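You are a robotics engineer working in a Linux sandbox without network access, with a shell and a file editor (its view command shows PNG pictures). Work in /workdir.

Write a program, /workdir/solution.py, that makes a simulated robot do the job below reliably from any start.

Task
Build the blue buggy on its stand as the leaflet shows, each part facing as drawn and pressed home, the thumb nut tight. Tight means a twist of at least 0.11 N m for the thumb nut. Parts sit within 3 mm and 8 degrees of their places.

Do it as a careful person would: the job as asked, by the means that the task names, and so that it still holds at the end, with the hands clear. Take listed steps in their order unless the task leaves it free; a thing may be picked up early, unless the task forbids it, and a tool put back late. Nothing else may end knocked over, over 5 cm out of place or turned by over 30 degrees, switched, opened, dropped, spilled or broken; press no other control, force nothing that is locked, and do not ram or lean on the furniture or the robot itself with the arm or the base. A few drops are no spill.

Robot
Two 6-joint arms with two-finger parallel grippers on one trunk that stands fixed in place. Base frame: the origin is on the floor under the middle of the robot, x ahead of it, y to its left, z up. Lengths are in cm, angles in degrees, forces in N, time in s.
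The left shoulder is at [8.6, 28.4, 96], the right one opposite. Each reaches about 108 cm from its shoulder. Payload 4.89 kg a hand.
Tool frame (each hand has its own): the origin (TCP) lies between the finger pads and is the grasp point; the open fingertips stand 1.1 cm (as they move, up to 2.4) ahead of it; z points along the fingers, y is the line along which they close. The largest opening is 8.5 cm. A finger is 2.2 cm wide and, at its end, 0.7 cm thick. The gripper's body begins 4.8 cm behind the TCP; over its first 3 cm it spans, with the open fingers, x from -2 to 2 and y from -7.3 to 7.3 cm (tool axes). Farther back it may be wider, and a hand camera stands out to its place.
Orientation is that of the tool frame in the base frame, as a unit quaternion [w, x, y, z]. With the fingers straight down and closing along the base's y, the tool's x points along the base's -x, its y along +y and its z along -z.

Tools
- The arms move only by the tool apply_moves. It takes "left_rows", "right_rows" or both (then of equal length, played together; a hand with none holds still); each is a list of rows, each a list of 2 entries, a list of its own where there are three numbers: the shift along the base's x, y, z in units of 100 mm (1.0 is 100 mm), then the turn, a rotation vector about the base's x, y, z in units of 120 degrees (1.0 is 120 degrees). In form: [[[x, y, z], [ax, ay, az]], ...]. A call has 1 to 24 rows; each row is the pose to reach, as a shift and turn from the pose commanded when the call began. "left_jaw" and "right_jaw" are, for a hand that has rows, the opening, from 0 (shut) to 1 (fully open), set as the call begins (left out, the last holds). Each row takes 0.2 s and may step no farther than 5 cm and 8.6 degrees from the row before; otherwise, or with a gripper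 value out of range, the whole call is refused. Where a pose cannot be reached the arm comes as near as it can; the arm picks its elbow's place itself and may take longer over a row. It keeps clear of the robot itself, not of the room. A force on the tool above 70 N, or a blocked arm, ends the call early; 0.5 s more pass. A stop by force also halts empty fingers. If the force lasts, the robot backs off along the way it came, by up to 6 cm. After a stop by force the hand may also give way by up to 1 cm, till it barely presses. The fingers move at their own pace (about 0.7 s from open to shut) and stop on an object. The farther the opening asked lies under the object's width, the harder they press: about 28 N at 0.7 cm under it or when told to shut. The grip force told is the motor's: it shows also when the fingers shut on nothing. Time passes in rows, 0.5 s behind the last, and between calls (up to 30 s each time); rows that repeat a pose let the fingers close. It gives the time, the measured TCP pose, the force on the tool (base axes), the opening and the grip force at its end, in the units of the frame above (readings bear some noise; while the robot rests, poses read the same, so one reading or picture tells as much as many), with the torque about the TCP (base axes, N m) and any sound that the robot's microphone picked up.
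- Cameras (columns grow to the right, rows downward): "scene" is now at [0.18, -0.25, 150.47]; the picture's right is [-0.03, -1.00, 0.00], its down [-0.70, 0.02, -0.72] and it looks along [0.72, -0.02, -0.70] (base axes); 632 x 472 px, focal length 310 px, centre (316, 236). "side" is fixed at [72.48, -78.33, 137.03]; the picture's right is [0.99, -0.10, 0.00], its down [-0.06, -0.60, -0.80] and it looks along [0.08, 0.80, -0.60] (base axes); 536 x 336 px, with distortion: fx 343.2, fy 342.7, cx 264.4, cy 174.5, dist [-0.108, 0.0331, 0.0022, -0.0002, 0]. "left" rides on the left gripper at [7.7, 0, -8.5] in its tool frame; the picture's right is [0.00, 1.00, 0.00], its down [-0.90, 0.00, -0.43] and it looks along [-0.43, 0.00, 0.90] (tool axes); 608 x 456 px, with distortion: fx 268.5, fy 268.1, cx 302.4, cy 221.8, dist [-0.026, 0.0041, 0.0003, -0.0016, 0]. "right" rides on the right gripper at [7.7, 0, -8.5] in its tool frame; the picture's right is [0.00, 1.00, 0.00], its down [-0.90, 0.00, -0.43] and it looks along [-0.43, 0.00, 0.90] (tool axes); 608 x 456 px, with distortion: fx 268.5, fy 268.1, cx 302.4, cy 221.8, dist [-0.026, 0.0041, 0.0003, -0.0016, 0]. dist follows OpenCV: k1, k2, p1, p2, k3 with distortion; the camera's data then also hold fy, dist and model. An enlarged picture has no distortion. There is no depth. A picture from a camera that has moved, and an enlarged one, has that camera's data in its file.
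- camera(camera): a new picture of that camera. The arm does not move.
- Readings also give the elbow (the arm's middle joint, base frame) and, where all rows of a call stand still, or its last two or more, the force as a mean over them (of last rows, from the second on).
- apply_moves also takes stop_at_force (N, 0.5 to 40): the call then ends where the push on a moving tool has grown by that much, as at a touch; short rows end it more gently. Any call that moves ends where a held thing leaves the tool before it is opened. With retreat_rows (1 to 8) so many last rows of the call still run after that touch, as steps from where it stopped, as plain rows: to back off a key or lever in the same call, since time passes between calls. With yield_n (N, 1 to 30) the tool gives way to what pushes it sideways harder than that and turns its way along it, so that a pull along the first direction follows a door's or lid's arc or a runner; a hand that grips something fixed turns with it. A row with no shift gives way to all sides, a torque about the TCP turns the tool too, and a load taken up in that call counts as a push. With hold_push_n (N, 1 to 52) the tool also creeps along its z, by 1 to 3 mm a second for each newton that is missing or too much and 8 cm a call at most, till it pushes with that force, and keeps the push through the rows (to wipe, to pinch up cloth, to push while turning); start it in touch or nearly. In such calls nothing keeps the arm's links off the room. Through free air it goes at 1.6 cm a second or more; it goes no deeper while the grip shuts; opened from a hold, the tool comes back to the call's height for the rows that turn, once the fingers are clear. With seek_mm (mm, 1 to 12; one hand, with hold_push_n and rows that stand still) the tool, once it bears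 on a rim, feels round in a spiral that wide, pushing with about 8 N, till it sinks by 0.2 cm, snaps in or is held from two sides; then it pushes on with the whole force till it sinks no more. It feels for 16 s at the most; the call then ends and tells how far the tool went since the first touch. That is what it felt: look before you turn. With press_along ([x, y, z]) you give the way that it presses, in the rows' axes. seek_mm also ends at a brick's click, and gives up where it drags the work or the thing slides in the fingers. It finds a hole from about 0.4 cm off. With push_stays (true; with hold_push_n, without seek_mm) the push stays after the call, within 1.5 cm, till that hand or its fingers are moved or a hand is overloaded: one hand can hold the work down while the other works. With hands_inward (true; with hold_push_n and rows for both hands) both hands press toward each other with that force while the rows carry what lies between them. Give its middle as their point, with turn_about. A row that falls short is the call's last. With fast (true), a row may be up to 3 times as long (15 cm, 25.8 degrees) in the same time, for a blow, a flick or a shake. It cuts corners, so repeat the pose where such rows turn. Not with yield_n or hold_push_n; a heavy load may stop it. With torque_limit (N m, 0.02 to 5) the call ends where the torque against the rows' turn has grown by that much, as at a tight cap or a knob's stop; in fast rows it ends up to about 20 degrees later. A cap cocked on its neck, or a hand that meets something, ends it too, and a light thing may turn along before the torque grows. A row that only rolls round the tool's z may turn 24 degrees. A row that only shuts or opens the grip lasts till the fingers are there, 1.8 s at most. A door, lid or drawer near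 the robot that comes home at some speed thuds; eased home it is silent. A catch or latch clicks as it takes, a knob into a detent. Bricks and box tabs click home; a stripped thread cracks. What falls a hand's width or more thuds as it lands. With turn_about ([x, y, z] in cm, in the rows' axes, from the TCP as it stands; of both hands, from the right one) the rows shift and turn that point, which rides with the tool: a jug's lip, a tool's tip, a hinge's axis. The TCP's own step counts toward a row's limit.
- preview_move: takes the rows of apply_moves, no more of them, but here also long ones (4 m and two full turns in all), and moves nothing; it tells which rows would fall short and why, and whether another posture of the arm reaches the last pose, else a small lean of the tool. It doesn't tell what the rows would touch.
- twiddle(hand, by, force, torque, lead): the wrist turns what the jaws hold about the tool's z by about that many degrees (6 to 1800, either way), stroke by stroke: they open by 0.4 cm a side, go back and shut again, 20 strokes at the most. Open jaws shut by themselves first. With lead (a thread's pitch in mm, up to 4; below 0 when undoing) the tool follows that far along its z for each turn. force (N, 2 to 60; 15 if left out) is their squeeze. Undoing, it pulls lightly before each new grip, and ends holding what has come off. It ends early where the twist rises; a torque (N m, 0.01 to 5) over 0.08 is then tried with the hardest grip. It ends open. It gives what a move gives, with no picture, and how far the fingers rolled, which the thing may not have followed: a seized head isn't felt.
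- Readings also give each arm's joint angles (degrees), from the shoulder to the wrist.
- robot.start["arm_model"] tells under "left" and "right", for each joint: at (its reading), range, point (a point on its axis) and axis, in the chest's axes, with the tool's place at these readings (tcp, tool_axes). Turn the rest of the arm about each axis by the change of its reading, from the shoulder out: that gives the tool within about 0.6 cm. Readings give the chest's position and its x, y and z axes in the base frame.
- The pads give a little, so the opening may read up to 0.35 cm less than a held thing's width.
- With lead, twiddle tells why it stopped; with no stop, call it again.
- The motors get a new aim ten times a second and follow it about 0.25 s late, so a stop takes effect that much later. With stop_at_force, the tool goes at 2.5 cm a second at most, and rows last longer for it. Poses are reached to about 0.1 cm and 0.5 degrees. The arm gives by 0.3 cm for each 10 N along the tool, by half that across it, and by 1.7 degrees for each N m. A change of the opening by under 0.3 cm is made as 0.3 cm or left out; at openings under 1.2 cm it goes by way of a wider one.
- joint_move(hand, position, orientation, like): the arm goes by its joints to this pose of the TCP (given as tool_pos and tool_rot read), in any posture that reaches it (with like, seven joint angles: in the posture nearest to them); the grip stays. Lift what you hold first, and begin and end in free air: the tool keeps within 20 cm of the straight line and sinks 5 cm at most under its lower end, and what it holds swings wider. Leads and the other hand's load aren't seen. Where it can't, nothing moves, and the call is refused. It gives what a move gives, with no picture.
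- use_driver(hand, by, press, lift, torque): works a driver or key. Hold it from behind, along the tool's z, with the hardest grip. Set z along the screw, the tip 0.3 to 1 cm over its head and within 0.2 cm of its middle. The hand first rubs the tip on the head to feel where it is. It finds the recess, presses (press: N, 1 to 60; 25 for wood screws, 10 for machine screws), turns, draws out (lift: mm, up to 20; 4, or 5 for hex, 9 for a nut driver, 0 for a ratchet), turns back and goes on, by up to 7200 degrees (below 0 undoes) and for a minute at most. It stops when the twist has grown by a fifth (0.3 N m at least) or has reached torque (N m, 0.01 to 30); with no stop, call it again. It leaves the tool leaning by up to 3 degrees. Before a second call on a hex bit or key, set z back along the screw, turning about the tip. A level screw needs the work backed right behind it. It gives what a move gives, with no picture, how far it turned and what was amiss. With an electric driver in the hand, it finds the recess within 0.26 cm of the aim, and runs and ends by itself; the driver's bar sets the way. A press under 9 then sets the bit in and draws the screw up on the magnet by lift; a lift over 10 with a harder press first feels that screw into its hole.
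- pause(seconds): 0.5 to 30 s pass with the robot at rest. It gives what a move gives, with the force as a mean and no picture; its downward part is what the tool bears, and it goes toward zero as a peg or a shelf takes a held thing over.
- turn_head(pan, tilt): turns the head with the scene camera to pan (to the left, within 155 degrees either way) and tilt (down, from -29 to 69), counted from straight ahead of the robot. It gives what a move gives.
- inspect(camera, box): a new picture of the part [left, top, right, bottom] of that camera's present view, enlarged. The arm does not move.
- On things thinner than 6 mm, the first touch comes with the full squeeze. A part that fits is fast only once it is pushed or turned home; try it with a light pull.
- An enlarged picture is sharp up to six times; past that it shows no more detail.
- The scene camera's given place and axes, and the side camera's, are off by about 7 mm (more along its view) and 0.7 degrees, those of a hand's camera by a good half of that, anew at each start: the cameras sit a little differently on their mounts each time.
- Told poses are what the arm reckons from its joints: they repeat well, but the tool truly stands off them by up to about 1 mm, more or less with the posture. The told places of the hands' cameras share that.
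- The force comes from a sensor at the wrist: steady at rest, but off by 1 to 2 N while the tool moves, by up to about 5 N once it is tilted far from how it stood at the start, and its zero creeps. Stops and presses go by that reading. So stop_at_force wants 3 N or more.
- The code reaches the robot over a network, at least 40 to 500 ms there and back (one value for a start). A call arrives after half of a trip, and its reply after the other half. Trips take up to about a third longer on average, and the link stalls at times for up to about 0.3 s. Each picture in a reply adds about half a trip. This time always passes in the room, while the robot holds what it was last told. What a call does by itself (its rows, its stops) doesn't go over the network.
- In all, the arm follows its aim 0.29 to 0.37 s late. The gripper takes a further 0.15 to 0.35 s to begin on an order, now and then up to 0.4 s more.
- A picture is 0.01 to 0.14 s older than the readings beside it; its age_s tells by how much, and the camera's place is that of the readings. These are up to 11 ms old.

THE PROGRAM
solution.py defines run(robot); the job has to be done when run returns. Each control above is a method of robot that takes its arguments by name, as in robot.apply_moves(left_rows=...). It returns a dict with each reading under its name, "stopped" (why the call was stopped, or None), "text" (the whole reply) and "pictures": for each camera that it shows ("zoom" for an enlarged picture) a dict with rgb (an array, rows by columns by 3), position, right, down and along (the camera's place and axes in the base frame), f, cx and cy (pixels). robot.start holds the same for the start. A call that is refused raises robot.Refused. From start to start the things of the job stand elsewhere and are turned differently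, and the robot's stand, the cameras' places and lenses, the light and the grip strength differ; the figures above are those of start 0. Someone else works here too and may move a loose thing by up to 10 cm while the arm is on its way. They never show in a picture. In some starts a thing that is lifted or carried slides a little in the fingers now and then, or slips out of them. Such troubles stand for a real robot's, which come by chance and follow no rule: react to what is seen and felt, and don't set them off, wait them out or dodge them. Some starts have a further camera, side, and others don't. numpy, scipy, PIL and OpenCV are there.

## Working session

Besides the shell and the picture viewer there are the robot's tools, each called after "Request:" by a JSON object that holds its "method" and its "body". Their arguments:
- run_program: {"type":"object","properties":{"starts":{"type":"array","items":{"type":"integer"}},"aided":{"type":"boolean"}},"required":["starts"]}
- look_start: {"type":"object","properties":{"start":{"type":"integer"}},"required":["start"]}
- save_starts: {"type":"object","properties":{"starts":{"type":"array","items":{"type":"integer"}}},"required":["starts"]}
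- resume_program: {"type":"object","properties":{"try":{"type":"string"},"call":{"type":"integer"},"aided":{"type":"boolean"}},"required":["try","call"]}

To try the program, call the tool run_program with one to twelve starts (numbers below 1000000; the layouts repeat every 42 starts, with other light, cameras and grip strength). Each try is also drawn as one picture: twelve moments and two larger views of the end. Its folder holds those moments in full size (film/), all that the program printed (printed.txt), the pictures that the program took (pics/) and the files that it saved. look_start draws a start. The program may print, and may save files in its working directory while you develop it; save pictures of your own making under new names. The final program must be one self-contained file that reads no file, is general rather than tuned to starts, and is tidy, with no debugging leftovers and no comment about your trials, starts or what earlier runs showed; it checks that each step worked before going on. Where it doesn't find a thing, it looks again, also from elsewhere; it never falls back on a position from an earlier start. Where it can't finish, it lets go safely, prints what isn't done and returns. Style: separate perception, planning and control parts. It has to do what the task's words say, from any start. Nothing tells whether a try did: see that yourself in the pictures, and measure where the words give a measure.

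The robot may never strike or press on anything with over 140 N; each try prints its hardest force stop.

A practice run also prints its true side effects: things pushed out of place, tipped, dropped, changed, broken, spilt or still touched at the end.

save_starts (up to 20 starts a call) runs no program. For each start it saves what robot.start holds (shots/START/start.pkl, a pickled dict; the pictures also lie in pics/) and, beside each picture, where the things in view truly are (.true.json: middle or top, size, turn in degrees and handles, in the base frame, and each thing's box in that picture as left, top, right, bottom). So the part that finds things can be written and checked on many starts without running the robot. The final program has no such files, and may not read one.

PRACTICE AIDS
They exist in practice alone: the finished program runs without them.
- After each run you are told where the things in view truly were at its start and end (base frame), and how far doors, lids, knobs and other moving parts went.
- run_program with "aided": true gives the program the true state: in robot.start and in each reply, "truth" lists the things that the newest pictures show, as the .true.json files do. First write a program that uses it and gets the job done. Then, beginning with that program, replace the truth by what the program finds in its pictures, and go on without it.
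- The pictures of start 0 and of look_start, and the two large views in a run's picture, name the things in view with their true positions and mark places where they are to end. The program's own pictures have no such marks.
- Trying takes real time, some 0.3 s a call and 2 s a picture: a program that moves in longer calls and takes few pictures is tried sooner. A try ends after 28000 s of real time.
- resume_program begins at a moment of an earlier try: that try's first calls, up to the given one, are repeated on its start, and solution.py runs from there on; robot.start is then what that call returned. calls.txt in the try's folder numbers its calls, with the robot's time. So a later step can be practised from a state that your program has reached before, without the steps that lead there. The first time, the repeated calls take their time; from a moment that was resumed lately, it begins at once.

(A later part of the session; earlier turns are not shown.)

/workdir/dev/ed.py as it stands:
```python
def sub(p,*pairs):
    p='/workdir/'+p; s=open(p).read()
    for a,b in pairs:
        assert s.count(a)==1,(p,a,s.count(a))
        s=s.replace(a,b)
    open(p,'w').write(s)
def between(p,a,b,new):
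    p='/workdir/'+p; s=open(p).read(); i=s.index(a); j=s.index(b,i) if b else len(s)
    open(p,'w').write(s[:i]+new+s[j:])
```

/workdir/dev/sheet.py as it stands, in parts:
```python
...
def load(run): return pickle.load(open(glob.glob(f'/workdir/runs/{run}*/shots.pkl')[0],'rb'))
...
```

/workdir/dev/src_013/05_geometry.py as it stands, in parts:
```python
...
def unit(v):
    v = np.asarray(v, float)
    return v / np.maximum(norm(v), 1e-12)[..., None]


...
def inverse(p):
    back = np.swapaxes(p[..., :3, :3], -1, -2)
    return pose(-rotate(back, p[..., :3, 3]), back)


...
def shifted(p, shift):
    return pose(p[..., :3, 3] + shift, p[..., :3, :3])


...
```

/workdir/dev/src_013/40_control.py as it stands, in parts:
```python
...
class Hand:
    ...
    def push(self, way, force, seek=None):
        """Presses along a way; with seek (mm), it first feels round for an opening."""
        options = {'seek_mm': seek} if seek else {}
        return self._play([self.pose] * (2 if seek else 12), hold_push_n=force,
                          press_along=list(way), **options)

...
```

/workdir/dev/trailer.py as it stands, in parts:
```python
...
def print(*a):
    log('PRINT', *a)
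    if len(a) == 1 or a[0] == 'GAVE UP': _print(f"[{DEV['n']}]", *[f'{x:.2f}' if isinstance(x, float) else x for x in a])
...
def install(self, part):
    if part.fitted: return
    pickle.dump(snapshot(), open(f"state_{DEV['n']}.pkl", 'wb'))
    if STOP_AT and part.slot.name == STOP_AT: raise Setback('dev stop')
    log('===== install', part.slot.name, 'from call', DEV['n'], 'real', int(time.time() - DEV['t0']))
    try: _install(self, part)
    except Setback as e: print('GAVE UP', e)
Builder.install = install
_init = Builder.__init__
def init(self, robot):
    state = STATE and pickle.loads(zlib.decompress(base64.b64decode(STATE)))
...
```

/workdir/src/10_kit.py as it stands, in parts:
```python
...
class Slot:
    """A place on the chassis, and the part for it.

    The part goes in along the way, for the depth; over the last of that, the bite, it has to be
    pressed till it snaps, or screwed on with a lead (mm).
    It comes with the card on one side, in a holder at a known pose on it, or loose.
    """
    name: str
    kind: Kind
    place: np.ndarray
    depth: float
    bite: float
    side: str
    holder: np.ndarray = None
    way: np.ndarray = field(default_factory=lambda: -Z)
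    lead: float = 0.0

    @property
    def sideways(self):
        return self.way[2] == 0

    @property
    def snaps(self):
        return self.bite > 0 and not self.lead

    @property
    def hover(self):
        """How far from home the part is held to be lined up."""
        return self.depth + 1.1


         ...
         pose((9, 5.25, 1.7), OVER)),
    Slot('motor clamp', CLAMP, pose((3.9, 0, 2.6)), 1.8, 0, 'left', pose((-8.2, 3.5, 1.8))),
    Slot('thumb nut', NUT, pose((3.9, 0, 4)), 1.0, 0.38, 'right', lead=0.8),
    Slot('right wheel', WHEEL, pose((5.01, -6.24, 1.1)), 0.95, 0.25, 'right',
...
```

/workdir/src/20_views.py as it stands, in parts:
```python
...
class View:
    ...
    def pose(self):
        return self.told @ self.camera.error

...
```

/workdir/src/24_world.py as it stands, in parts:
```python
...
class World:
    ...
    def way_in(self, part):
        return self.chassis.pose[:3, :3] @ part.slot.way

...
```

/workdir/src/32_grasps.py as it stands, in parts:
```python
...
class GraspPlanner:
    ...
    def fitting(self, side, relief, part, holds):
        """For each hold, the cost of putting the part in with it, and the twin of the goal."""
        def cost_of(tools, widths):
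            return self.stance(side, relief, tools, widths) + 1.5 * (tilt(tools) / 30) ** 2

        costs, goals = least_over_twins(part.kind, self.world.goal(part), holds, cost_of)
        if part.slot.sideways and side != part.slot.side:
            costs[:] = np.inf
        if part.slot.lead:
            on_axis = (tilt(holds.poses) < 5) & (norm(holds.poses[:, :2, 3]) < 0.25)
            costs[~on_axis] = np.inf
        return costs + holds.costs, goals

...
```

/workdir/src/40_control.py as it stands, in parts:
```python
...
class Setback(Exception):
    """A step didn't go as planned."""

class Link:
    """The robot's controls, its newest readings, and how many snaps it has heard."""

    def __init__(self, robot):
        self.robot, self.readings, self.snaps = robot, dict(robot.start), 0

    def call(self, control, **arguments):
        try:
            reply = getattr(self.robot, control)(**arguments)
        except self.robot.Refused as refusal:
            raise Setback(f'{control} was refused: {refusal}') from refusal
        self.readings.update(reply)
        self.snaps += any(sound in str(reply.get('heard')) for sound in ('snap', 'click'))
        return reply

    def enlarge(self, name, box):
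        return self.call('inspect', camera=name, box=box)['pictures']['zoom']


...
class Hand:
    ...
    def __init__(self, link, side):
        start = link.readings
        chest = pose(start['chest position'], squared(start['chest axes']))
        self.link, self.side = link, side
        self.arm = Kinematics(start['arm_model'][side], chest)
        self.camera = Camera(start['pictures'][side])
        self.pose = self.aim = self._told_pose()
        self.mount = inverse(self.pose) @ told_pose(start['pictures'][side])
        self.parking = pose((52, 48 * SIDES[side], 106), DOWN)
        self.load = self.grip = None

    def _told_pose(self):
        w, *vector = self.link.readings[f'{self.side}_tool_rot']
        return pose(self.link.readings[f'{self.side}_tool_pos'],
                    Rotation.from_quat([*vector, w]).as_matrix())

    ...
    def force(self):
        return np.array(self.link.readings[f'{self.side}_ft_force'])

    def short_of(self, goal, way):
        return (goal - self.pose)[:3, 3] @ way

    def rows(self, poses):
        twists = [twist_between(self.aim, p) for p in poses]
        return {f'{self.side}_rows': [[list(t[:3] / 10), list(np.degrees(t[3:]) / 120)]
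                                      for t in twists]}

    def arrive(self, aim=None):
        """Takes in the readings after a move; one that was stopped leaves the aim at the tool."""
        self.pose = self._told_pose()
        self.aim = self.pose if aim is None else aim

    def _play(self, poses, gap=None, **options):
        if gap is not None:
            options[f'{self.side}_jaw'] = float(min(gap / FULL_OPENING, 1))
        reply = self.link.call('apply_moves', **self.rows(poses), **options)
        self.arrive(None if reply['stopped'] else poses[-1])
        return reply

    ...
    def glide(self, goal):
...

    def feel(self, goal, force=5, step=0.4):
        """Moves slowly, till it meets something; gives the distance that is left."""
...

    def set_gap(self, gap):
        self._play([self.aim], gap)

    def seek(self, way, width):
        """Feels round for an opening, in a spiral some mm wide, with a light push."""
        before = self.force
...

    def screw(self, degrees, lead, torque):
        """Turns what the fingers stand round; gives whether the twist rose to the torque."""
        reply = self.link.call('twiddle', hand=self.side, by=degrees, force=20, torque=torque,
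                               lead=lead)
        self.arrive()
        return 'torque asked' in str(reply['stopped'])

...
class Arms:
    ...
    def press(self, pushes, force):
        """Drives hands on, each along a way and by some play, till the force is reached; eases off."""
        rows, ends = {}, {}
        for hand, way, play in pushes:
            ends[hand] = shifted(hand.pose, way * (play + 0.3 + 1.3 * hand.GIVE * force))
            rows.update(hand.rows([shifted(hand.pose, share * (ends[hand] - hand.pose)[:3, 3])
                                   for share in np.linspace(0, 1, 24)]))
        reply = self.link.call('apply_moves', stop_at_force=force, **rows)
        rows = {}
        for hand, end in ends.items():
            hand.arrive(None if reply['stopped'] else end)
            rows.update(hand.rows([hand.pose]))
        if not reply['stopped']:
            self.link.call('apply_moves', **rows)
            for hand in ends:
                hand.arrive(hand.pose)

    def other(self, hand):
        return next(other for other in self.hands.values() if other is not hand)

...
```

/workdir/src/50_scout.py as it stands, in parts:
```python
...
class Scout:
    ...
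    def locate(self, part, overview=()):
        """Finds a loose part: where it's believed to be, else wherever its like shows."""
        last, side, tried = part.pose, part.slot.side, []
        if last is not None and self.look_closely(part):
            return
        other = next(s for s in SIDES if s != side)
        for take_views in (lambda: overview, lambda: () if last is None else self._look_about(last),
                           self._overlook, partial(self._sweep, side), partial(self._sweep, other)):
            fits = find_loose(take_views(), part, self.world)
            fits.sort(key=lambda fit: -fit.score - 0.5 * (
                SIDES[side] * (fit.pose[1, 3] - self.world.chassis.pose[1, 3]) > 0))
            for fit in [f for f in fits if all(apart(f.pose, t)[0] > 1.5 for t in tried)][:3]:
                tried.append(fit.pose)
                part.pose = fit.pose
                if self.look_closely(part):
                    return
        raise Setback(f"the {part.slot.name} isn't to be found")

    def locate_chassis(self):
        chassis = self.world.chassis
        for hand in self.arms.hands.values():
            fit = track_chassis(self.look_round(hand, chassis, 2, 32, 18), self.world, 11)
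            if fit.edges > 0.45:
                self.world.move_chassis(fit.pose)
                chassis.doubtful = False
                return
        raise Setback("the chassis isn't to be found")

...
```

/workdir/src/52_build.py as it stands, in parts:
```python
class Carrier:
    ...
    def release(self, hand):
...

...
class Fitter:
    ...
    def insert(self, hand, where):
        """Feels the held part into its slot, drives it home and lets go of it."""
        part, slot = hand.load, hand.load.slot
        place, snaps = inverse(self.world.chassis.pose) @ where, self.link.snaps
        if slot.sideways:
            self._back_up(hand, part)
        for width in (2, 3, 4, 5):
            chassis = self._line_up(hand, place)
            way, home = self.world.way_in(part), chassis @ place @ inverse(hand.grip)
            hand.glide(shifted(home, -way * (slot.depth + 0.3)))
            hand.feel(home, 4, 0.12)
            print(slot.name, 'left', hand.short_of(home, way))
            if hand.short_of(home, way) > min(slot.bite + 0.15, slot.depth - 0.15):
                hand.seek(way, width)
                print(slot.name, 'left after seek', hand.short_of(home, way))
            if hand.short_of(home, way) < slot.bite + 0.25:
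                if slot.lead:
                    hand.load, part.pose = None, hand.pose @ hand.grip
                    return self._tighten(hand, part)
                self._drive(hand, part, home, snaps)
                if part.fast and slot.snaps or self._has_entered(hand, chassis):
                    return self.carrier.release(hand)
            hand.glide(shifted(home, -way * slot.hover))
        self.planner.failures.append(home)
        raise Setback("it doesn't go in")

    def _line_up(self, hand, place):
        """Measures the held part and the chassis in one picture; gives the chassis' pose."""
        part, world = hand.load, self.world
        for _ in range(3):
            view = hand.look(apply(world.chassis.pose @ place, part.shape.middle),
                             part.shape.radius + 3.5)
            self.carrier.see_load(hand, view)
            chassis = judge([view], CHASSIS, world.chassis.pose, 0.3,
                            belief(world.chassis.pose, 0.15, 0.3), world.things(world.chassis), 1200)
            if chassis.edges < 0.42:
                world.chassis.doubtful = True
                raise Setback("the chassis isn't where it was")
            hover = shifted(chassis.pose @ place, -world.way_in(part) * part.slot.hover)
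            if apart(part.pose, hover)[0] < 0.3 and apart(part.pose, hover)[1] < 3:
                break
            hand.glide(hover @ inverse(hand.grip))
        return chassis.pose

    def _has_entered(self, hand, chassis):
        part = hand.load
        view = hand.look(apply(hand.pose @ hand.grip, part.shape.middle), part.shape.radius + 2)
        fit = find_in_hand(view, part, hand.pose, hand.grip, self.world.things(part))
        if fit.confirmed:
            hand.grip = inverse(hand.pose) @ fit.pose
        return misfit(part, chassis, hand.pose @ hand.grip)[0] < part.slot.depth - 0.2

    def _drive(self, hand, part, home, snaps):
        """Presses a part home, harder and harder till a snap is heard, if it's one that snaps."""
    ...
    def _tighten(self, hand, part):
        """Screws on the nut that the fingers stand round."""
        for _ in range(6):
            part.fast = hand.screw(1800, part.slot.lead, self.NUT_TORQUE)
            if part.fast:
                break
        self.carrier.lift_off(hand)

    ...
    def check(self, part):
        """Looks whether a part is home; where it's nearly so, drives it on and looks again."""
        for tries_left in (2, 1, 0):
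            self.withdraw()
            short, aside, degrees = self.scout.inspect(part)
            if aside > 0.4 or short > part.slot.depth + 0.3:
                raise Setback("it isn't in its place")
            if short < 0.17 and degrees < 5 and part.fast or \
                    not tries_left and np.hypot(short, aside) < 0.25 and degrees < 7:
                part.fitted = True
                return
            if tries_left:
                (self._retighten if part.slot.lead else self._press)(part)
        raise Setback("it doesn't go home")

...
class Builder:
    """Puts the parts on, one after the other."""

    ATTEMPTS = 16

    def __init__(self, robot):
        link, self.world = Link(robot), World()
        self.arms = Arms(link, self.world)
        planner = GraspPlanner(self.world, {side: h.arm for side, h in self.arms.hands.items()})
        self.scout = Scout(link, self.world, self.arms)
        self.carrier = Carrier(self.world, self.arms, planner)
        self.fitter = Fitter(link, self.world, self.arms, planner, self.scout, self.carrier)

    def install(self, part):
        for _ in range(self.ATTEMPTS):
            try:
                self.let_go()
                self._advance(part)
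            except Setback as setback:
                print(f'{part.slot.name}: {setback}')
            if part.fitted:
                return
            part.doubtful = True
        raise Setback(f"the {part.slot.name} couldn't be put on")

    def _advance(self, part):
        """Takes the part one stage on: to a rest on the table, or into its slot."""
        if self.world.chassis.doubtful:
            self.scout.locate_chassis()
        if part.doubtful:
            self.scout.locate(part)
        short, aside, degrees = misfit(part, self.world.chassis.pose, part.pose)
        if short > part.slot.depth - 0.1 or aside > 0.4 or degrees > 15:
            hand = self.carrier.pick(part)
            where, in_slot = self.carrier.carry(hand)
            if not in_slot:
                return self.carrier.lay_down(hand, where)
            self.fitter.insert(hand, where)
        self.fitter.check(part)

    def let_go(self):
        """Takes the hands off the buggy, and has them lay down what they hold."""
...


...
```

View /workdir/v.png

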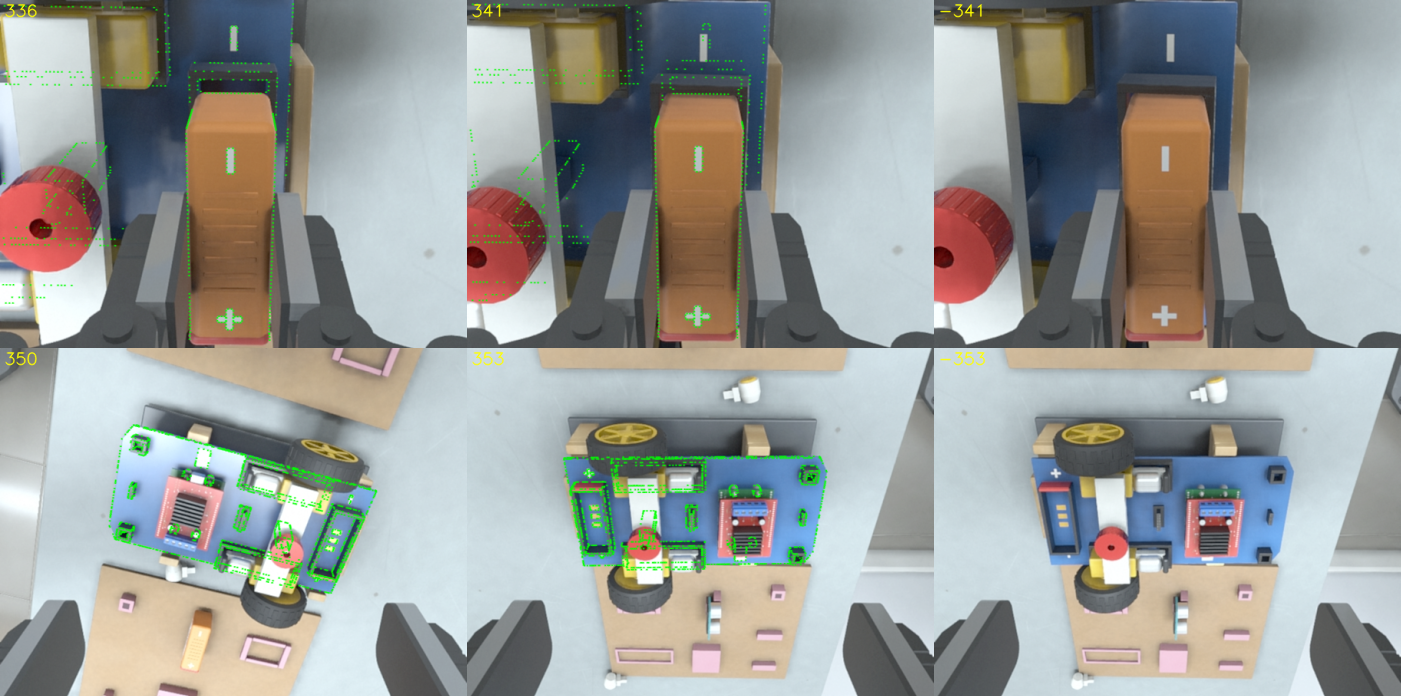

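```bash
cd /workdir; sed -n 200,228p runs/015_start4/log.txt | sed -E "s/(left|right) joints allow a turn about the tool's z of: \[[^]]*\]( \| )?//; s/apply_moves //; s/'//g; s/_rows//" | cut -c1-260; echo; grep -E "seek_mm" -B3 -A4 runs/016_start4/log.txt | head -60 | sed -E "s/(left|right) joints allow a turn about the tool's z of: \[[^]]*\]( \| )?//; s/apply_moves //; s/'//g; s/_rows//; s/the force on the tool changed by.*/force/" | cut -c1-420
```

```text
   PLACE slot=True [86.49 -5.01 80.04] up [-0. -0.  1.] tilt 8
#334 820.0 {right: 2} -> [78.36, -20.66, 88.18] F[0.1, 0.7, -0.3] gap 1.92  
#335 821.8 {right: 5} -> [86.52, -5.44, 88.14] F[-0.2, 0.5, 0.2] gap 1.92  
#336 823.4 {right: 4} -> [86.49, -5.38, 84.68] F[0.3, 0.6, 0.2] gap 1.92  
#337 None inspect {camera: right, box: [180, 163, 420, 343]}  
   FIT find_in_hand pack [337] e0.85 p0.84 n150 [86.44 -5.01 82.07] up [0.01 0.01 1.  ] [ 0.    0.04  0.05  0.42 -0.24 -0.08]
   FIT _sight chassis [337] e0.70 p0.51 n95 [78.23 -5.16 80.53] up [0. 0. 1.] [ 0.04 -0.07  0.04  0.01 -0.02 -0.07]
#338 824.6 {right: 1} -> [86.61, -5.53, 84.22] F[0.1, 0.6, 0.6] gap 1.92  
#339 826.6 {right: 13, stop_at_force: 4} -> [86.6, -5.55, 83.77] F[-0.4, 0.7, 1.0] gap 1.92 STOPPED stopped in row 7 (right hand): the force on the tool changed by as much as was asked; the commanded pose now lies on the rows line, as far along as the tool got
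PRINT battery pack left 1.07
#340 844.2 {right: 2, hold_push_n: 8, press_along: [-0.0, -0.0, -1.0], seek_mm: 2} -> [86.64, -5.55, 82.92] F[1.7, 0.1, 7.8] gap 1.92  the right tool went since the first touch: [0.02, -0.02, -0.53]
PRINT battery pack left after seek 0.22
#341 848.3 {stop_at_force: 10, right: 24} -> [86.64, -5.56, 82.71] F[0.2, 0.8, 2.0] gap 1.89 STOPPED stopped in row 18 (right hand): the force on the tool changed by as much as was asked; the commanded pose now lies on the rows line, as far along as the tool g
PRINT battery pack force 10 snap left 0.01
#342 None inspect {camera: right, box: [189, 187, 403, 347]}  
   FIT find_in_hand pack [342] e0.85 p0.74 n128 [86.6  -5.16 80.13] up [0.   0.01 1.  ] [ 0.   -0.01  0.02 -0.29  0.03  0.25]
#343 850.3 {right: 1, right_jaw: 0.32} -> [86.64, -5.57, 82.71] F[0.0, 0.9, 1.0] gap 2.73  
#344 852.1 {right: 5} -> [86.64, -5.55, 86.24] F[0.2, 0.2, 0.3] gap 2.73  
#345 853.3 {right: 1} -> [86.66, -5.56, 87.66] F[-0.5, 0.3, 0.3] gap 2.73  
#346 855.1 {right: 2, right_jaw: 1.0} -> [86.63, -3.82, 92.57] F[0.1, 0.3, 0.7] gap 8.52  
#347 None inspect {camera: right, box: [221, 164, 380, 283]}  
#348 858.6 {right: 12, right_jaw: 1.0} -> [86.01, -6.69, 92.22] F[-0.2, 1.0, 1.1] gap 8.52  
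#349 861.8 {right: 12} -> [85.52, -9.32, 91.95] F[0.1, 1.4, 0.3] gap 8.52  
#350 None inspect {camera: right, box: [222, 164, 380, 283]}  
   FIT track_chassis chassis [347, 350] e0.62 p0.40 n418 [78.28 -5.06 80.62] up [-0.01  0.    1.  ] [ 0.08  0.02  0.13  0.12  0.51 -1.11]
   FIT _check pack [347, 350] e0.68 p0.84 n472 [86.58 -5.16 80.15] up [-0.03 -0.    1.  ] [-0.01  0.    0.02 -0.27  1.66  0.09]
   FIT _check pack [347, 350] e0.63 p0.81 n513 [86.57 -5.18 80.1 ] up [-0.04  0.06  1.  ] [-0.01 -0.02 -0.01  3.12  1.49 -0.83]
   MISFIT battery pack [0.04 0.   1.22] [ 0.    0.    0.04 -0.11  0.94 -0.76]
PRINT battery pack check 0.04 0.00 1.22 0.68 0.84

#223 603.8 {right: 1} -> [83.27, -13.41, 81.08] F[0.5, 0.9, 0.2] gap 5.55  
#224 606.2 {right: 11, stop_at_force: 4} -> [83.32, -12.67, 81.1] F[0.5, 0.6, 0.7] gap 5.55 STOPPED stopped in row 9 (right hand): force
PRINT right wheel left 0.54
#225 624.2 {right: 2, hold_push_n: 8, press_along: [0.0, 1.0, 0.0], seek_mm: 2} -> [83.28, -11.93, 81.17] F[0.1, -9.1, -0.2] gap 5.55  the right tool went since the first touch: [-0.07, 0.06, 0.04]
PRINT right wheel left after seek -0.20
#226 628.1 {stop_at_force: 12, right: 24, left_rows: 24} -> [83.27, -12.05, 81.19] F[0.4, -1.7, 0.5] gap 5.55 -> [83.39, 2.78, 81.55] F[-0.4, 3.4, 0.3] gap 0.0 STOPPED stopped in row 17 (left hand): force
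PRINT right wheel force 12 False left -0.08
#227 632.2 {stop_at_force: 22, right: 24, left_rows: 24} -> [83.27, -11.91, 81.19] F[0.7, -2.4, 0.9] gap 5.55 -> [83.41, 2.74, 81.6] F[-0.7, 4.2, 0.8] gap 0.0 STOPPED stopped in row 17 (left hand): force
--
#312 789.0 {right: 1} -> [74.93, -5.42, 84.29] F[-0.3, -0.2, 1.5] gap 4.08  
#313 791.0 {right: 8, stop_at_force: 4} -> [74.91, -5.41, 83.93] F[0.9, 0.4, 1.7] gap 4.08 STOPPED stopped in row 7 (right hand): force
PRINT driver shield left 0.54
#314 807.2 {right: 2, hold_push_n: 8, press_along: [0.0, 0.0, -1.0], seek_mm: 2} -> [74.79, -5.48, 83.44] F[-0.4, 0.9, 1.1] gap 4.08 STOPPED stopped in row 2 (right hand): it sank and bears again, or is held from two sides; the commanded pose is now the measured one the right tool went since the first touch: [-0.14, -0.08, -0.41] | heard: snap
PRINT driver shield left after seek 0.05
#315 811.1 {stop_at_force: 12, right: 24} -> [74.8, -5.48, 83.42] F[-0.2, 0.9, 1.4] gap 4.08 STOPPED stopped in row 16 (right hand): force
PRINT driver shield force 12 True left 0.03
#316 812.5 {right: 1, right_jaw: 0.57} -> [74.8, -5.48, 83.39] F[-0.6, 0.6, 0.2] gap 4.89  
--
#337 845.8 {right: 2} -> [86.56, -5.58, 84.17] F[1.0, 0.8, 0.4] gap 1.89  
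#338 847.9 {right: 13, stop_at_force: 4} -> [86.54, -5.49, 83.63] F[0.2, 1.5, 1.7] gap 1.89 STOPPED stopped in row 8 (right hand): force
PRINT battery pack left 0.96
#339 855.0 {right: 2, hold_push_n: 8, press_along: [0.0, 0.0, -1.0], seek_mm: 2} -> [86.73, -5.37, 83.22] F[-0.7, 0.5, 0.9] gap 1.89 STOPPED stopped in row 2 (right hand): it sank and bears again, or is held from two sides; the commanded pose is now the measured one the right tool went since the first touch: [0.19, 0.13, -0.28]
PRINT battery pack left after seek 0.55
#340 856.3 {right: 3} -> [86.56, -5.5, 84.88] F[-0.5, 0.8, -1.9] gap 1.89  
#341 None inspect {camera: right, box: [181, 160, 419, 339]}  
   FIT find_in_hand pack [341] e0.83 p0.84 n138 [86.5  -5.2  82.27] up [ 0.   -0.02  1.  ] [-0.   -0.04 -0.03 -0.96  0.01  0.03]
--
#632 1346.8 {right: 1} -> [86.75, -4.96, 84.47] F[0.4, -0.5, 1.7] gap 1.89  
#633 1348.4 {right: 13, stop_at_force: 4} -> [86.74, -4.89, 84.21] F[-0.2, -0.5, 1.0] gap 1.89 STOPPED stopped in row 5 (right hand): force
PRINT battery pack left 1.36
#634 1361.2 {right: 2, hold_push_n: 8, press_along: [0.0, 0.0, -1.0], seek_mm: 2} -> [86.69, -5.08, 83.64] F[-0.6, 1.1, 0.8] gap 1.89 STOPPED stopped in row 2 (right hand): it sank and bears again, or is held from two sides; the commanded pose is now the measured one the right tool went since the first touch: [-0.06, -0.19, -0.51]
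PRINT battery pack left after seek 0.79
#635 1362.5 {right: 2} -> [86.76, -4.9, 85.08] F[-1.2, -0.7, -3.1] gap 1.89  
#636 None inspect {camera: right, box: [181, 146, 422, 327]}  
   FIT find_in_hand pack [636] e0.84 p0.84 n175 [86.67 -4.6  82.38] up [ 0. -0.  1.] [-0.    0.01  0.01  0.31  0.06  0.05]
```

```bash
cd /workdir; cat dev/ed.py; cat dev/build.py; grep -h "STOPPED" runs/01[2-6]_start4/log.txt | sed -E "s/.*STOPPED //; s/row [0-9]+/row N/; s/(left|right) joints allow.*//; s/the (left|right) tool went.*//; s/\((left|right) hand\)//" | cut -c1-260 | sort | uniq -c; cat dev/x_nut.py; ls runs/016_start4 runs/016_start4/film | head -40
```

```text
def sub(p,*pairs):
    p='/workdir/'+p; s=open(p).read()
    for a,b in pairs:
        assert s.count(a)==1,(p,a,s.count(a))
        s=s.replace(a,b)
    open(p,'w').write(s)
def between(p,a,b,new):
    p='/workdir/'+p; s=open(p).read(); i=s.index(a); j=s.index(b,i) if b else len(s)
    open(p,'w').write(s[:i]+new+s[j:])
"""build.py [final] [state=path] [stop=name] [exp=file]"""
import sys,glob,base64,zlib
a=dict((x.split('=',1)+[''])[:2] for x in sys.argv[1:])
s=''.join(open(f).read() for f in sorted(glob.glob('/workdir/src/*.py')))
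if 'final' not in a:
    st=base64.b64encode(zlib.compress(open(a['state'],'rb').read())).decode() if 'state' in a else None
    n=int(a['state'].split('_')[-1][:-4]) if st else 0
    s+=f'\nSTATE = {st!r}\nFIRST_CALL = {n}\nSTOP_AT = {a.get("stop")!r}\nEXPERIMENT = None\n'
    if 'exp' in a: s+=open(a['exp']).read()
    s+=open('/workdir/dev/trailer.py').read()
compile(s,'solution.py','exec'); open('/workdir/solution.py','w').write(s); print(len(s.split('\n')),'lines')
      5 stopped in row N : it sank and bears again, or is held from two sides; the commanded pose is now the measured one 
     28 stopped in row N : the force on the tool changed by as much as was asked; the commanded pose now lies on the row's line, as far along as the tool got 
      9 stopped in row N : the force on the tool changed by as much as was asked; the commanded pose now lies on the row's line, as far along as the tool got heard: snap
      3 stopped in row N : the held thing left the tool; the commanded pose is now the measured one 
      6 the jaws are shut, and hold nothing fingers rolled: 0.0 | strokes: 0
      1 the twist at the wrist rose to the torque asked for fingers rolled: 199.0 | strokes: 4 | stopped: the twist at the wrist rose to the torque asked for
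def experiment(robot):
    b = Builder(robot)
    for part in b.world.parts: b.install(part)
    b.let_go()
    nut = b.world.parts[3]
    side, tool, opening = b.fitter.planner.regrip(nut); hand = b.arms.hands[side]
    b.arms.travel(hand, shifted(tool, 2 * Z), opening); hand.feel(tool)
    for torque in (0.12, 0.17, 0.22, 0.3, 0.4, 0.55):
        hand.screw(360, 0.8, torque); log('moment', hand.link.readings[side + '_moment'])
    b.carrier.lift_off(hand)
    b.arms.park_both()
EXPERIMENT = experiment
runs/016_start4:
calls.txt
film
film.png
log.txt
looks.pkl
pics
printed.txt
solution.py
state_1066.pkl
state_1258.pkl
state_205.pkl
state_238.pkl
state_271.pkl
state_296.pkl
state_322.pkl
state_682.pkl
state_874.pkl

runs/016_start4/film:
00_566s.png
01_666s.png
02_781s.png
03_921s.png
04_1078s.png
05_1263s.png
06_1558s.png
07_1826s.png
08_2141s.png
09_2502s.png
10_2924s.png
11_3411s.png
```

```bash
cd /workdir; sed -n 330,640p runs/016_start4/log.txt | sed -E "s/(left|right) joints allow a turn about the tool's z of: \[[^]]*\]( \| )?//; s/apply_moves //; s/'//g; s/_rows//; s/the force on the tool changed by.*/force/" | grep -v "None inspect" | grep -E "FIT|PRINT|PICK|PLACE|STOP|heard|jaw: 0.0|==" | cut -c1-200
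```

```text
PRINT battery pack: the chassis isnt where it was
#429 1002.1 {right: 1, right_jaw: 0.0} -> [86.7, -5.17, 85.02] F[-0.7, 0.6, -0.1] gap 1.89  
   FIT track_chassis chassis [437, 440] e0.59 p0.55 n1634 [78.38 -4.93 80.98] up [0.02 0.07 1.  ] [ 0.04 -0.    0.49  3.9  -1.37 -0.01]
== locate battery pack
   FIT find_near pack [442, 445] e0.75 p0.79 n594 [ 78.3  -20.26  76.02] up [0.01 0.   1.  ] [-0.06 -0.05 -0.05 -0.18 -0.1  -0.02]
   PICK battery pack right cost 3.6 hold 1.3 w 1.90 open 3.4 tilt 8 at [ 0.   -0.36  2.71]
   FIT pick pack [447] e0.01 p0.00 n195 [ 78.3  -20.26  76.02] up [0.01 0.   1.  ] [ 0.   -0.    0.    0.   -0.   -0.01]
PRINT battery pack: it isnt where it was
== locate battery pack
   FIT find_near pack [449, 452] e0.22 p0.00 n519 [ 76.99 -18.79  78.99] up [ 0.51 -0.84 -0.18] [ -1.31   1.46   2.97 -56.24 -86.56  37.97]
   FIT find_near pack [459, 462] e0.69 p0.69 n592 [ 70.32 -23.49  75.92] up [-0.01 -0.    1.  ] [-0.33 -0.14  0.04 -4.36 21.61 -0.68]
   PICK battery pack right cost 3.6 hold 1.3 w 1.90 open 3.4 tilt 8 at [ 0.   -0.36  2.71]
   FIT pick pack [465] e0.78 p0.86 n196 [ 70.31 -23.58  75.99] up [-0.01  0.    1.  ] [-0.01 -0.09  0.07  0.28 -0.17 -0.14]
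#468 1068.9 {right: 1, right_jaw: 0.0} -> [70.34, -23.97, 78.68] F[0.6, 0.9, 1.4] gap 1.89  
   FIT find_in_hand pack [470] e0.78 p0.84 n145 [ 70.28 -23.59  79.48] up [-0.01  0.01  1.  ] [-0.    0.08  0.02 -0.01 -0.09 -0.  ]
   PLACE slot=True [86.73 -4.78 80.04] up [-0. -0.  1.] tilt 8
   FIT find_in_hand pack [474] e0.86 p0.84 n149 [86.68 -4.8  82.4 ] up [0.   0.01 1.  ] [ 0.    0.02  0.03  0.14 -0.04 -0.06]
   FIT find_in_hand pack [475] e0.87 p0.83 n148 [86.69 -4.8  82.38] up [0.01 0.01 1.  ] [-0.    0.01  0.02  0.03 -0.05 -0.01]
   FIT _line_up chassis [475] e0.26 p0.54 n89 [78.43 -4.9  80.51] up [0. 0. 1.] [ 0.   -0.1   0.02  0.01 -0.01 -0.06]
PRINT battery pack: the chassis isnt where it was
#476 1078.4 {right: 1, right_jaw: 0.0} -> [86.73, -5.19, 85.04] F[-0.2, 0.6, -0.2] gap 1.89  
   FIT track_chassis chassis [484, 487] e0.55 p0.55 n1631 [78.38 -4.93 80.99] up [0.02 0.07 1.  ] [-0.01  0.    0.5   3.9  -1.31  0.  ]
== locate battery pack
   FIT find_near pack [489, 492] e0.74 p0.69 n652 [ 70.23 -23.5   76.  ] up [0.01 0.   1.  ] [-0.07 -0.04 -0.06 -0.54 -0.77  0.09]
   PICK battery pack right cost 3.6 hold 1.3 w 1.90 open 3.4 tilt 8 at [ 0.   -0.36  2.71]
   FIT pick pack [494] e0.79 p0.87 n195 [ 70.26 -23.54  76.02] up [0.   0.01 1.  ] [ 0.03 -0.04  0.02  0.31  0.25 -0.01]
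#497 1118.8 {right: 1, right_jaw: 0.0} -> [70.27, -23.93, 78.71] F[-0.1, -0.1, 1.0] gap 1.89  
   FIT find_in_hand pack [499] e0.24 p0.15 n180 [ 70.23 -23.62  79.52] up [-0.    0.02  1.  ] [ 0.03  0.03 -0.02  0.71  0.18  0.22]
PRINT battery pack: it doesnt show in the fingers
#500 1121.4 {right: 1, right_jaw: 0.0} -> [70.21, -23.96, 82.25] F[0.1, 0.1, 0.1] gap 0.0 STOPPED stopped in row 1 (right hand): the held thing left the tool; the commanded pose is now the measured on
== locate battery pack
   FIT find_near pack [502, 505] e0.66 p0.86 n740 [ 72.67 -24.08  75.56] up [-1.    0.   -0.01] [ 2.43 -0.49  0.03  3.76 90.27  1.25]
   PICK battery pack right cost 18.0 hold 2.0 w 5.60 open 7.1 tilt 45 at [-1.76  0.    1.76]
   FIT pick pack [507] e0.78 p0.77 n308 [ 72.72 -24.08  75.53] up [-1.    0.   -0.04] [ 0.05  0.   -0.03  0.    1.95 -0.19]
#510 1138.0 {right: 1, right_jaw: 0.0} -> [74.55, -24.11, 77.26] F[0.3, -4.1, 2.7] gap 5.61  
   FIT find_in_hand pack [512] e0.72 p0.75 n280 [ 72.71 -24.12  78.98] up [-1.    0.   -0.09] [-0.05 -0.   -0.02  0.11  2.73  0.08]
   PLACE slot=False [ 72.77 -40.03  75.33] up [0. 0. 1.] tilt 48
   FIT find_in_hand pack [517] e0.84 p0.44 n280 [ 72.64 -40.06  77.46] up [ 0.09 -0.    1.  ] [-0.04  0.02  0.09 -2.6  -4.63 -0.  ]
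== locate battery pack
   FIT find_near pack [523, 526] e0.75 p0.65 n733 [ 72.8  -40.03  75.37] up [-0.01  0.    1.  ] [-0.   -0.   -0.03  0.29  0.77 -0.16]
   PICK battery pack right cost 3.6 hold 1.3 w 1.90 open 3.4 tilt 8 at [ 0.   -0.36  2.71]
   FIT pick pack [530] e0.80 p0.87 n195 [ 72.81 -40.08  75.4 ] up [-0.01  0.01  1.  ] [ 0.01 -0.05  0.02  0.29  0.03 -0.02]
#533 1178.0 {right: 1, right_jaw: 0.0} -> [72.67, -40.41, 78.06] F[-0.2, 0.2, 0.0] gap 1.92  
   FIT find_in_hand pack [535] e0.79 p0.81 n149 [ 72.81 -40.11  78.95] up [-0.01  0.    1.  ] [ 0.01  0.02  0.04 -0.24 -0.19  0.01]
   PLACE slot=True [86.72 -4.78 80.04] up [-0. -0.  1.] tilt 8
   FIT find_in_hand pack [539] e0.86 p0.82 n151 [86.68 -4.83 82.38] up [0.01 0.01 1.  ] [ 0.    0.03  0.04  0.24 -0.25 -0.14]
   FIT find_in_hand pack [540] e0.87 p0.84 n151 [86.68 -4.82 82.41] up [0.01 0.01 1.  ] [ 0.    0.01  0.02  0.06 -0.18 -0.01]
   FIT _line_up chassis [540] e0.29 p0.47 n93 [78.48 -4.92 80.52] up [0. 0. 1.] [ 0.06 -0.12  0.03  0.01 -0.01 -0.07]
PRINT battery pack: the chassis isnt where it was
#541 1188.1 {right: 1, right_jaw: 0.0} -> [86.71, -5.2, 85.01] F[-0.4, 0.4, 0.6] gap 1.89  
   FIT track_chassis chassis [549, 552] e0.56 p0.58 n1577 [78.36 -4.95 81.  ] up [0.02 0.07 1.  ] [-0.01 -0.02  0.51  4.12 -1.35  0.  ]
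== locate battery pack
   FIT find_near pack [554, 557] e0.74 p0.65 n733 [ 72.77 -39.99  75.4 ] up [-0.02  0.    1.  ] [-0.12  0.01 -0.12  0.19  1.05  0.63]
   PICK battery pack right cost 3.6 hold 1.3 w 1.90 open 3.4 tilt 8 at [ 0.   -0.36  2.71]
   FIT pick pack [560] e0.79 p0.86 n195 [ 72.8  -40.04  75.41] up [-0.02  0.01  1.  ] [ 0.03 -0.05  0.02  0.3   0.09 -0.08]
#563 1231.3 {right: 1, right_jaw: 0.0} -> [72.68, -40.34, 78.15] F[-0.8, 0.4, 0.6] gap 1.92  
   FIT find_in_hand pack [565] e0.81 p0.83 n144 [ 72.75 -40.13  78.92] up [-0.02  0.    1.  ] [ 0.01  0.02 -0.   -0.48  0.   -0.04]
   PLACE slot=True [86.71 -4.79 80.04] up [-0. -0.  1.] tilt 8
#567 1237.1 {right: 11} -> [86.17, -17.35, 88.28] F[-0.5, 0.5, 0.2] gap 0.0 STOPPED stopped in row 8 (right hand): the held thing left the tool; the commanded pose is now the measured one 
PRINT battery pack: the right arm fell short (stopped in row 8 (right hand): the held thing left the tool; the commanded pose is now the measured one)
#568 1238.1 {right: 1, right_jaw: 0.0} -> [86.15, -17.36, 88.27] F[-0.7, -0.3, 0.2] gap 0.0  
== locate battery pack
   FIT find_near pack [570, 573] e0.31 p0.07 n397 [ 86.08 -17.64  80.05] up [-0.37  0.9  -0.21] [-0.1  -0.68  4.53 70.11 80.5  50.86]
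   FIT find_near pack [579, 582] e0.76 p0.86 n769 [ 86.11 -25.68  75.56] up [-1. -0. -0.] [ 0.01  0.06 -0.    0.33  0.48 -0.03]
   PICK battery pack right cost 25.7 hold 2.9 w 5.60 open 7.1 tilt 23 at [-2.23  0.    0.6 ]
   FIT pick pack [585] e0.79 p0.86 n360 [ 86.15 -25.72  75.57] up [-1. -0.  0.] [ 0.04 -0.04  0.01 -0.18 -0.39  0.05]
#588 1272.1 {right: 1, right_jaw: 0.0} -> [86.73, -25.94, 77.86] F[-0.6, -1.1, 1.3] gap 5.61  
   FIT find_in_hand pack [590] e0.79 p0.85 n318 [ 86.14 -25.72  79.  ] up [-1.   -0.    0.01] [ 0.06 -0.03 -0.07 -0.07 -0.22 -0.05]
   PLACE slot=False [ 72.75 -40.04  75.33] up [0. 0. 1.] tilt 67
   FIT find_in_hand pack [595] e0.77 p0.26 n317 [ 72.77 -40.09  77.27] up [-0.  0.  1.] [ 0.   -0.01  0.01  0.03  0.05  0.03]
#597 1289.2 {right: 7, stop_at_force: 3} -> [73.93, -42.05, 76.0] F[-0.3, -3.3, 3.4] gap 5.61 STOPPED stopped in row 7 (right hand): force
== locate battery pack
   FIT find_near pack [602, 605] e0.67 p0.53 n691 [ 72.65 -40.02  75.39] up [0. 0. 1.] [-0.15  0.04 -0.09  0.27  0.32  0.07]
   PICK battery pack right cost 3.6 hold 1.3 w 1.90 open 3.4 tilt 8 at [ 0.   -0.36  2.71]
   FIT pick pack [607] e0.82 p0.87 n196 [ 72.7  -39.97  75.41] up [0.   0.01 1.  ] [ 0.05  0.04  0.03 -0.11  0.16  0.02]
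#610 1310.7 {right: 1, right_jaw: 0.0} -> [73.04, -39.81, 78.12] F[-0.8, 0.0, 1.0] gap 1.92  
#611 1312.7 {right: 5} -> [73.01, -39.81, 81.67] F[-0.7, 0.2, -0.5] gap 0.0 STOPPED stopped in row 5 (right hand): the held thing left the tool; the commanded pose is now the measured one 
PRINT battery pack: the right arm fell short (stopped in row 5 (right hand): the held thing left the tool; the commanded pose is now the measured one)
#612 1313.7 {right: 1, right_jaw: 0.0} -> [73.01, -39.81, 81.66] F[-0.7, -0.1, -0.6] gap 0.0  
== locate battery pack
   FIT find_near pack [614, 617] e0.77 p0.71 n574 [ 72.62 -39.93  75.46] up [-0.01 -0.    1.  ] [-0.08  0.05  0.52 -0.54 -0.74 -0.14]
   PICK battery pack right cost 3.6 hold 1.3 w 1.90 open 3.4 tilt 7 at [ 0.   -0.36  2.71]
   FIT pick pack [619] e0.79 p0.91 n243 [ 72.63 -39.97  75.44] up [-0. -0.  1.] [ 0.01 -0.03 -0.01  0.58  0.24  0.05]
#622 1330.1 {right: 1, right_jaw: 0.0} -> [72.93, -39.78, 78.16] F[-0.2, -0.4, 0.6] gap 1.89  
   FIT find_in_hand pack [624] e0.82 p0.78 n192 [ 72.6  -39.96  78.9 ] up [-0. -0.  1.] [ 0.06  0.04 -0.05  0.03 -0.05  0.22]
   PLACE slot=True [86.71 -4.79 80.04] up [-0. -0.  1.] tilt 8
   FIT find_in_hand pack [630] e0.85 p0.85 n192 [86.65 -4.8  82.34] up [ 0.   -0.01  1.  ] [-0.   -0.03  0.02 -0.16  0.03 -0.03]
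   FIT find_in_hand pack [631] e0.85 p0.85 n193 [86.65 -4.81 82.38] up [ 0.   -0.01  1.  ] [-0.   -0.01  0.01 -0.09  0.01  0.  ]
   FIT _line_up chassis [631] e0.51 p0.43 n145 [78.44 -4.68 80.57] up [ 0. -0.  1.] [ 0.04  0.14  0.08 -0.02 -0.04  0.09]
#633 1348.4 {right: 13, stop_at_force: 4} -> [86.74, -4.89, 84.21] F[-0.2, -0.5, 1.0] gap 1.89 STOPPED stopped in row 5 (right hand): force
PRINT battery pack left 1.36
#634 1361.2 {right: 2, hold_push_n: 8, press_along: [0.0, 0.0, -1.0], seek_mm: 2} -> [86.69, -5.08, 83.64] F[-0.6, 1.1, 0.8] gap 1.89 STOPPED stopped in row 2 (right hand): it sank and bears again, or
PRINT battery pack left after seek 0.79
   FIT find_in_hand pack [636] e0.84 p0.84 n175 [86.67 -4.6  82.38] up [ 0. -0.  1.] [-0.    0.01  0.01  0.31  0.06  0.05]
   FIT _line_up chassis [636] e0.20 p0.32 n159 [78.36 -4.7  80.56] up [ 0. -0.  1.] [-0.04  0.12  0.07 -0.02 -0.04  0.07]
PRINT battery pack: the chassis isnt where it was
#637 1364.1 {right: 1, right_jaw: 0.0} -> [86.78, -4.91, 85.1] F[-0.6, -0.4, -2.9] gap 1.89  
#643 1378.6 {right: 18, stop_at_force: 3} -> [72.92, -39.79, 80.75] F[-0.2, -0.2, -0.4] gap 1.89 STOPPED stopped in row 7 (right hand): force
   FIT track_chassis chassis [647, 651] e0.15 p0.01 n1618 [78.52 -4.39 80.39] up [-0.02  0.01  1.  ] [ 0.07  0.45 -0.1   0.8   1.33 -0.55]
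   FIT track_chassis chassis [655, 658] e0.15 p0.02 n1553 [78.18 -7.41 80.45] up [-0.04  0.19  0.98] [-0.29 -2.25 -0.01 10.85  2.1  -0.81]
PRINT battery pack: the chassis isnt to be found
```

```bash
cd /workdir; cat > /tmp/e.py <<'EOF'
import sys; sys.path.insert(0,'/workdir/dev')
from ed import *
sub('src/10_kit.py',
('''    The part goes in along the way, for the depth; over the last of that, the bite, it has to be
    pressed till it snaps, or screwed on with a lead (mm).
''','''    The part goes in along the way: loosely for the lead-in, then closely for the depth. Over the
    last of that, the bite, it has to be pressed till it snaps, or screwed on with a pitch (mm).
'''),
('''    lead: float = 0.0

''','''    pitch: float = 0.0
    lead_in: float = 0.0

'''),
('self.bite > 0 and not self.lead','self.bite > 0 and not self.pitch'),
('''        return self.depth + 1.1
''','''        return self.depth + self.lead_in + 1.1

    @property
    def mouth(self):
        """How far from home the part is at most once it has entered."""
        return self.depth - 0.17
'''),
("1.8, 0, 'left', pose((-8.2, 3.5, 1.8))),","0.68, 0, 'left', pose((-8.2, 3.5, 1.8)),\n         lead_in=1.12),"),
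("lead=0.8)","pitch=0.8)"))
sub('src/32_grasps.py',('part.slot.lead:','part.slot.pitch:'))
sub('src/40_control.py',
('''    def arrive(self, aim=None):
        """Takes in the readings after a move; one that was stopped leaves the aim at the tool."""
        self.pose = self._told_pose()
        self.aim = self.pose if aim is None else aim
''','''    def arrive(self, path, stopped):
        """Takes in the readings after a move; a stop leaves the aim at the tool, or beside it."""
        self.pose = self._told_pose()
        if not stopped:
            self.aim = path[-1]
        elif "row's line" in stopped:
            way = unit((path[-1] - path[0])[:3, 3])
            self.aim = shifted(path[-1], -way * self.short_of(path[-1], way))
        else:
            self.aim = self.pose
'''),
('''        self.arrive(None if reply['stopped'] else poses[-1])
''','''        self.arrive([self.aim, *poses], reply['stopped'])
'''),
('''        self.arrive()
''','''        self.pose = self.aim = self._told_pose()
'''),
('''    def set_gap(self, gap):''','''    def push(self, way, distance, force):
        """Moves straight on from where the tool stands, till it's held up by the force."""
        self.feel(shifted(pose(self.pose[:3, 3], self.aim[:3, :3]), distance * way), force, 0.12)

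    def set_gap(self, gap):'''),
('def screw(self, degrees, lead, torque):','def screw(self, degrees, pitch, torque):'),
('lead=lead)','lead=pitch)'))
between('src/40_control.py','        rows, ends = {}, {}\n','    def other(','''        paths = {}
        for hand, way, play in pushes:
            start = pose(hand.pose[:3, 3], hand.aim[:3, :3])
            reach = play + 0.3 + 1.3 * hand.GIVE * force
            paths[hand] = [shifted(start, way * gone) for gone in np.linspace(0, reach, 24)]
        if not self._play_together(paths, stop_at_force=force):
            self._play_together({hand: [hand.pose] for hand in paths})

    def _play_together(self, paths, **options):
        for hand, path in paths.items():
            options.update(hand.rows(path))
        stopped = self.link.call('apply_moves', **options)['stopped']
        for hand, path in paths.items():
            hand.arrive(path, stopped)
        return stopped

''')
between('src/52_build.py','        for width in (2, 3, 4, 5):','    def _line_up','''        for width in (2, 3, 4, 5):
            chassis = self._line_up(hand, place)
            way, home = self.world.way_in(part), chassis @ place @ inverse(hand.grip)
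            if self._enter(hand, home, way, width):
                if slot.pitch:
                    hand.load, part.pose = None, hand.pose @ hand.grip
                    return self._tighten(hand, part)
                self._drive(hand, part, home, snaps)
                if part.fast and slot.snaps or self._has_entered(hand, chassis):
                    return self.carrier.release(hand)
            hand.glide(shifted(hand.pose, -way * (slot.hover - hand.short_of(home, way))))
        self.planner.failures.append(home)
        raise Setback("it doesn't go in")

    def _enter(self, hand, home, way, width):
        """Feels the held part into the mouth of its slot; gives whether it has gone in."""
        slot = hand.load.slot
        hand.glide(shifted(home, -way * (slot.depth + slot.lead_in + 0.3)))
        hand.feel(home, 4, 0.12)
        print(slot.name, 'left', hand.short_of(home, way))
        if hand.short_of(home, way) > min(slot.bite + 0.15, slot.mouth):
            hand.push(way, hand.short_of(home, way) + 0.2, 8)
            print(slot.name, 'left after push', hand.short_of(home, way))
        if hand.short_of(home, way) > slot.mouth:
            hand.seek(way, width)
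            print(slot.name, 'left after seek', hand.short_of(home, way))
        return hand.short_of(home, way) < max(slot.bite + 0.25, slot.mouth)

''')
sub('src/52_build.py',
('[0] < part.slot.depth - 0.2','[0] < part.slot.mouth + 0.05'),
('hand.screw(1800, part.slot.lead,','hand.screw(1800, part.slot.pitch,'),
('if part.slot.lead else','if part.slot.pitch else'),
('''    ATTEMPTS = 16
''','''    MOST_STAGES, MOST_SETBACKS = 20, 9
'''),
('''        for _ in range(self.ATTEMPTS):
            try:
                self.let_go()
                self._advance(part)
            except Setback as setback:
                print(f'{part.slot.name}: {setback}')
            if part.fitted:
                return
            part.doubtful = True
''','''        setbacks = 0
        for _ in range(self.MOST_STAGES):
            try:
                self.let_go()
                self._advance(part)
            except Setback as setback:
                print(f'{part.slot.name}: {setback}')
                setbacks += 3 if isinstance(setback, Lost) else 1
            if part.fitted:
                return
            if setbacks >= self.MOST_SETBACKS:
                break
            part.doubtful = True
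'''),
('''        if short > part.slot.depth - 0.1 or aside > 0.4 or degrees > 15:
''','''        part.fast &= np.hypot(short, aside) < 1.5
        if not part.fast and (short > part.slot.depth - 0.1 or aside > 0.4 or degrees > 15):
'''))
sub('src/40_control.py',('''class Link:''','''class Lost(Setback):
    """A search found nothing."""


class Link:'''))
sub('src/50_scout.py',('''raise Setback(f"the {part.slot.name} isn't to be found")''','''raise Lost(f"the {part.slot.name} isn't to be found")'''),
('''raise Setback("the chassis isn't to be found")''','''raise Lost("the chassis isn't to be found")'''))
sub('dev/trailer.py',("    except Setback as e: print('GAVE UP', e)\n","    except Setback as e:\n        print('GAVE UP', e)\n        if self.world.chassis.doubtful: raise\n"))
EOF
python3 /tmp/e.py && grep -n "\.lead\b\|arrive" src/*.py dev/trailer.py; python3 dev/build.py; python3 stats.py | head -5 | cut -c1-300
```

```text
src/40_control.py:93:    def arrive(self, path, stopped):
src/40_control.py:108:        self.arrive([self.aim, *poses], reply['stopped'])
src/40_control.py:205:            hand.arrive(path, stopped)
2661 lines
gear motor [2.2, 6.4, 3.2] {'foot_top_z', 'size', 'centre', 'box', 'name', 'tilt', 'yaw'}
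  0:[85.5,25.8,75.7] 174 90 | 0:[85.9,-25.9,75.7] 2 90 | 1:[85.9,25.9,75.7] 175 90 | 1:[86.2,-25.8,75.7] 3 90 | 2:[89.2,30.3,75.7] 176 90 | 2:[90.9,-20.9,75.7] 5 90 | 3:[85.2,20.3,75.7] 171 90 | 3:[85.9,-30.9,75.7] 4 90 | 4:[85.2,20.5,75.7] 173 90 | 4:[85.9,-30.9,75.7] 3 90 | 5:[90.7,24.5,75.7] 167 
motor clamp [9.4, 2.0, 0.8] {'foot_top_z', 'size', 'centre', 'box', 'name', 'tilt', 'yaw'}
  0:[70.4,23.7,75.8] -91 0 | 1:[70.8,23.5,75.8] -90 0 | 2:[74.2,27.6,75.8] -89 0 | 3:[70.0,18.9,75.8] -94 0 | 4:[70.1,18.4,75.8] -91 0 | 5:[75.5,24.2,75.8] -98 0 | 6:[70.6,29.2,75.8] -96 0 | 7:[68.9,22.4,75.8] -88 0 | 8:[72.3,24.5,75.8] -93 0 | 9:[72.8,35.5,75.8] -100 0 | 10:[75.5,27.3,75.8] -88 0 |
buggy wheel [5.6, 5.6, 2.2] {'foot_top_z', 'size', 'centre', 'box', 'name', 'tilt', 'yaw'}
```

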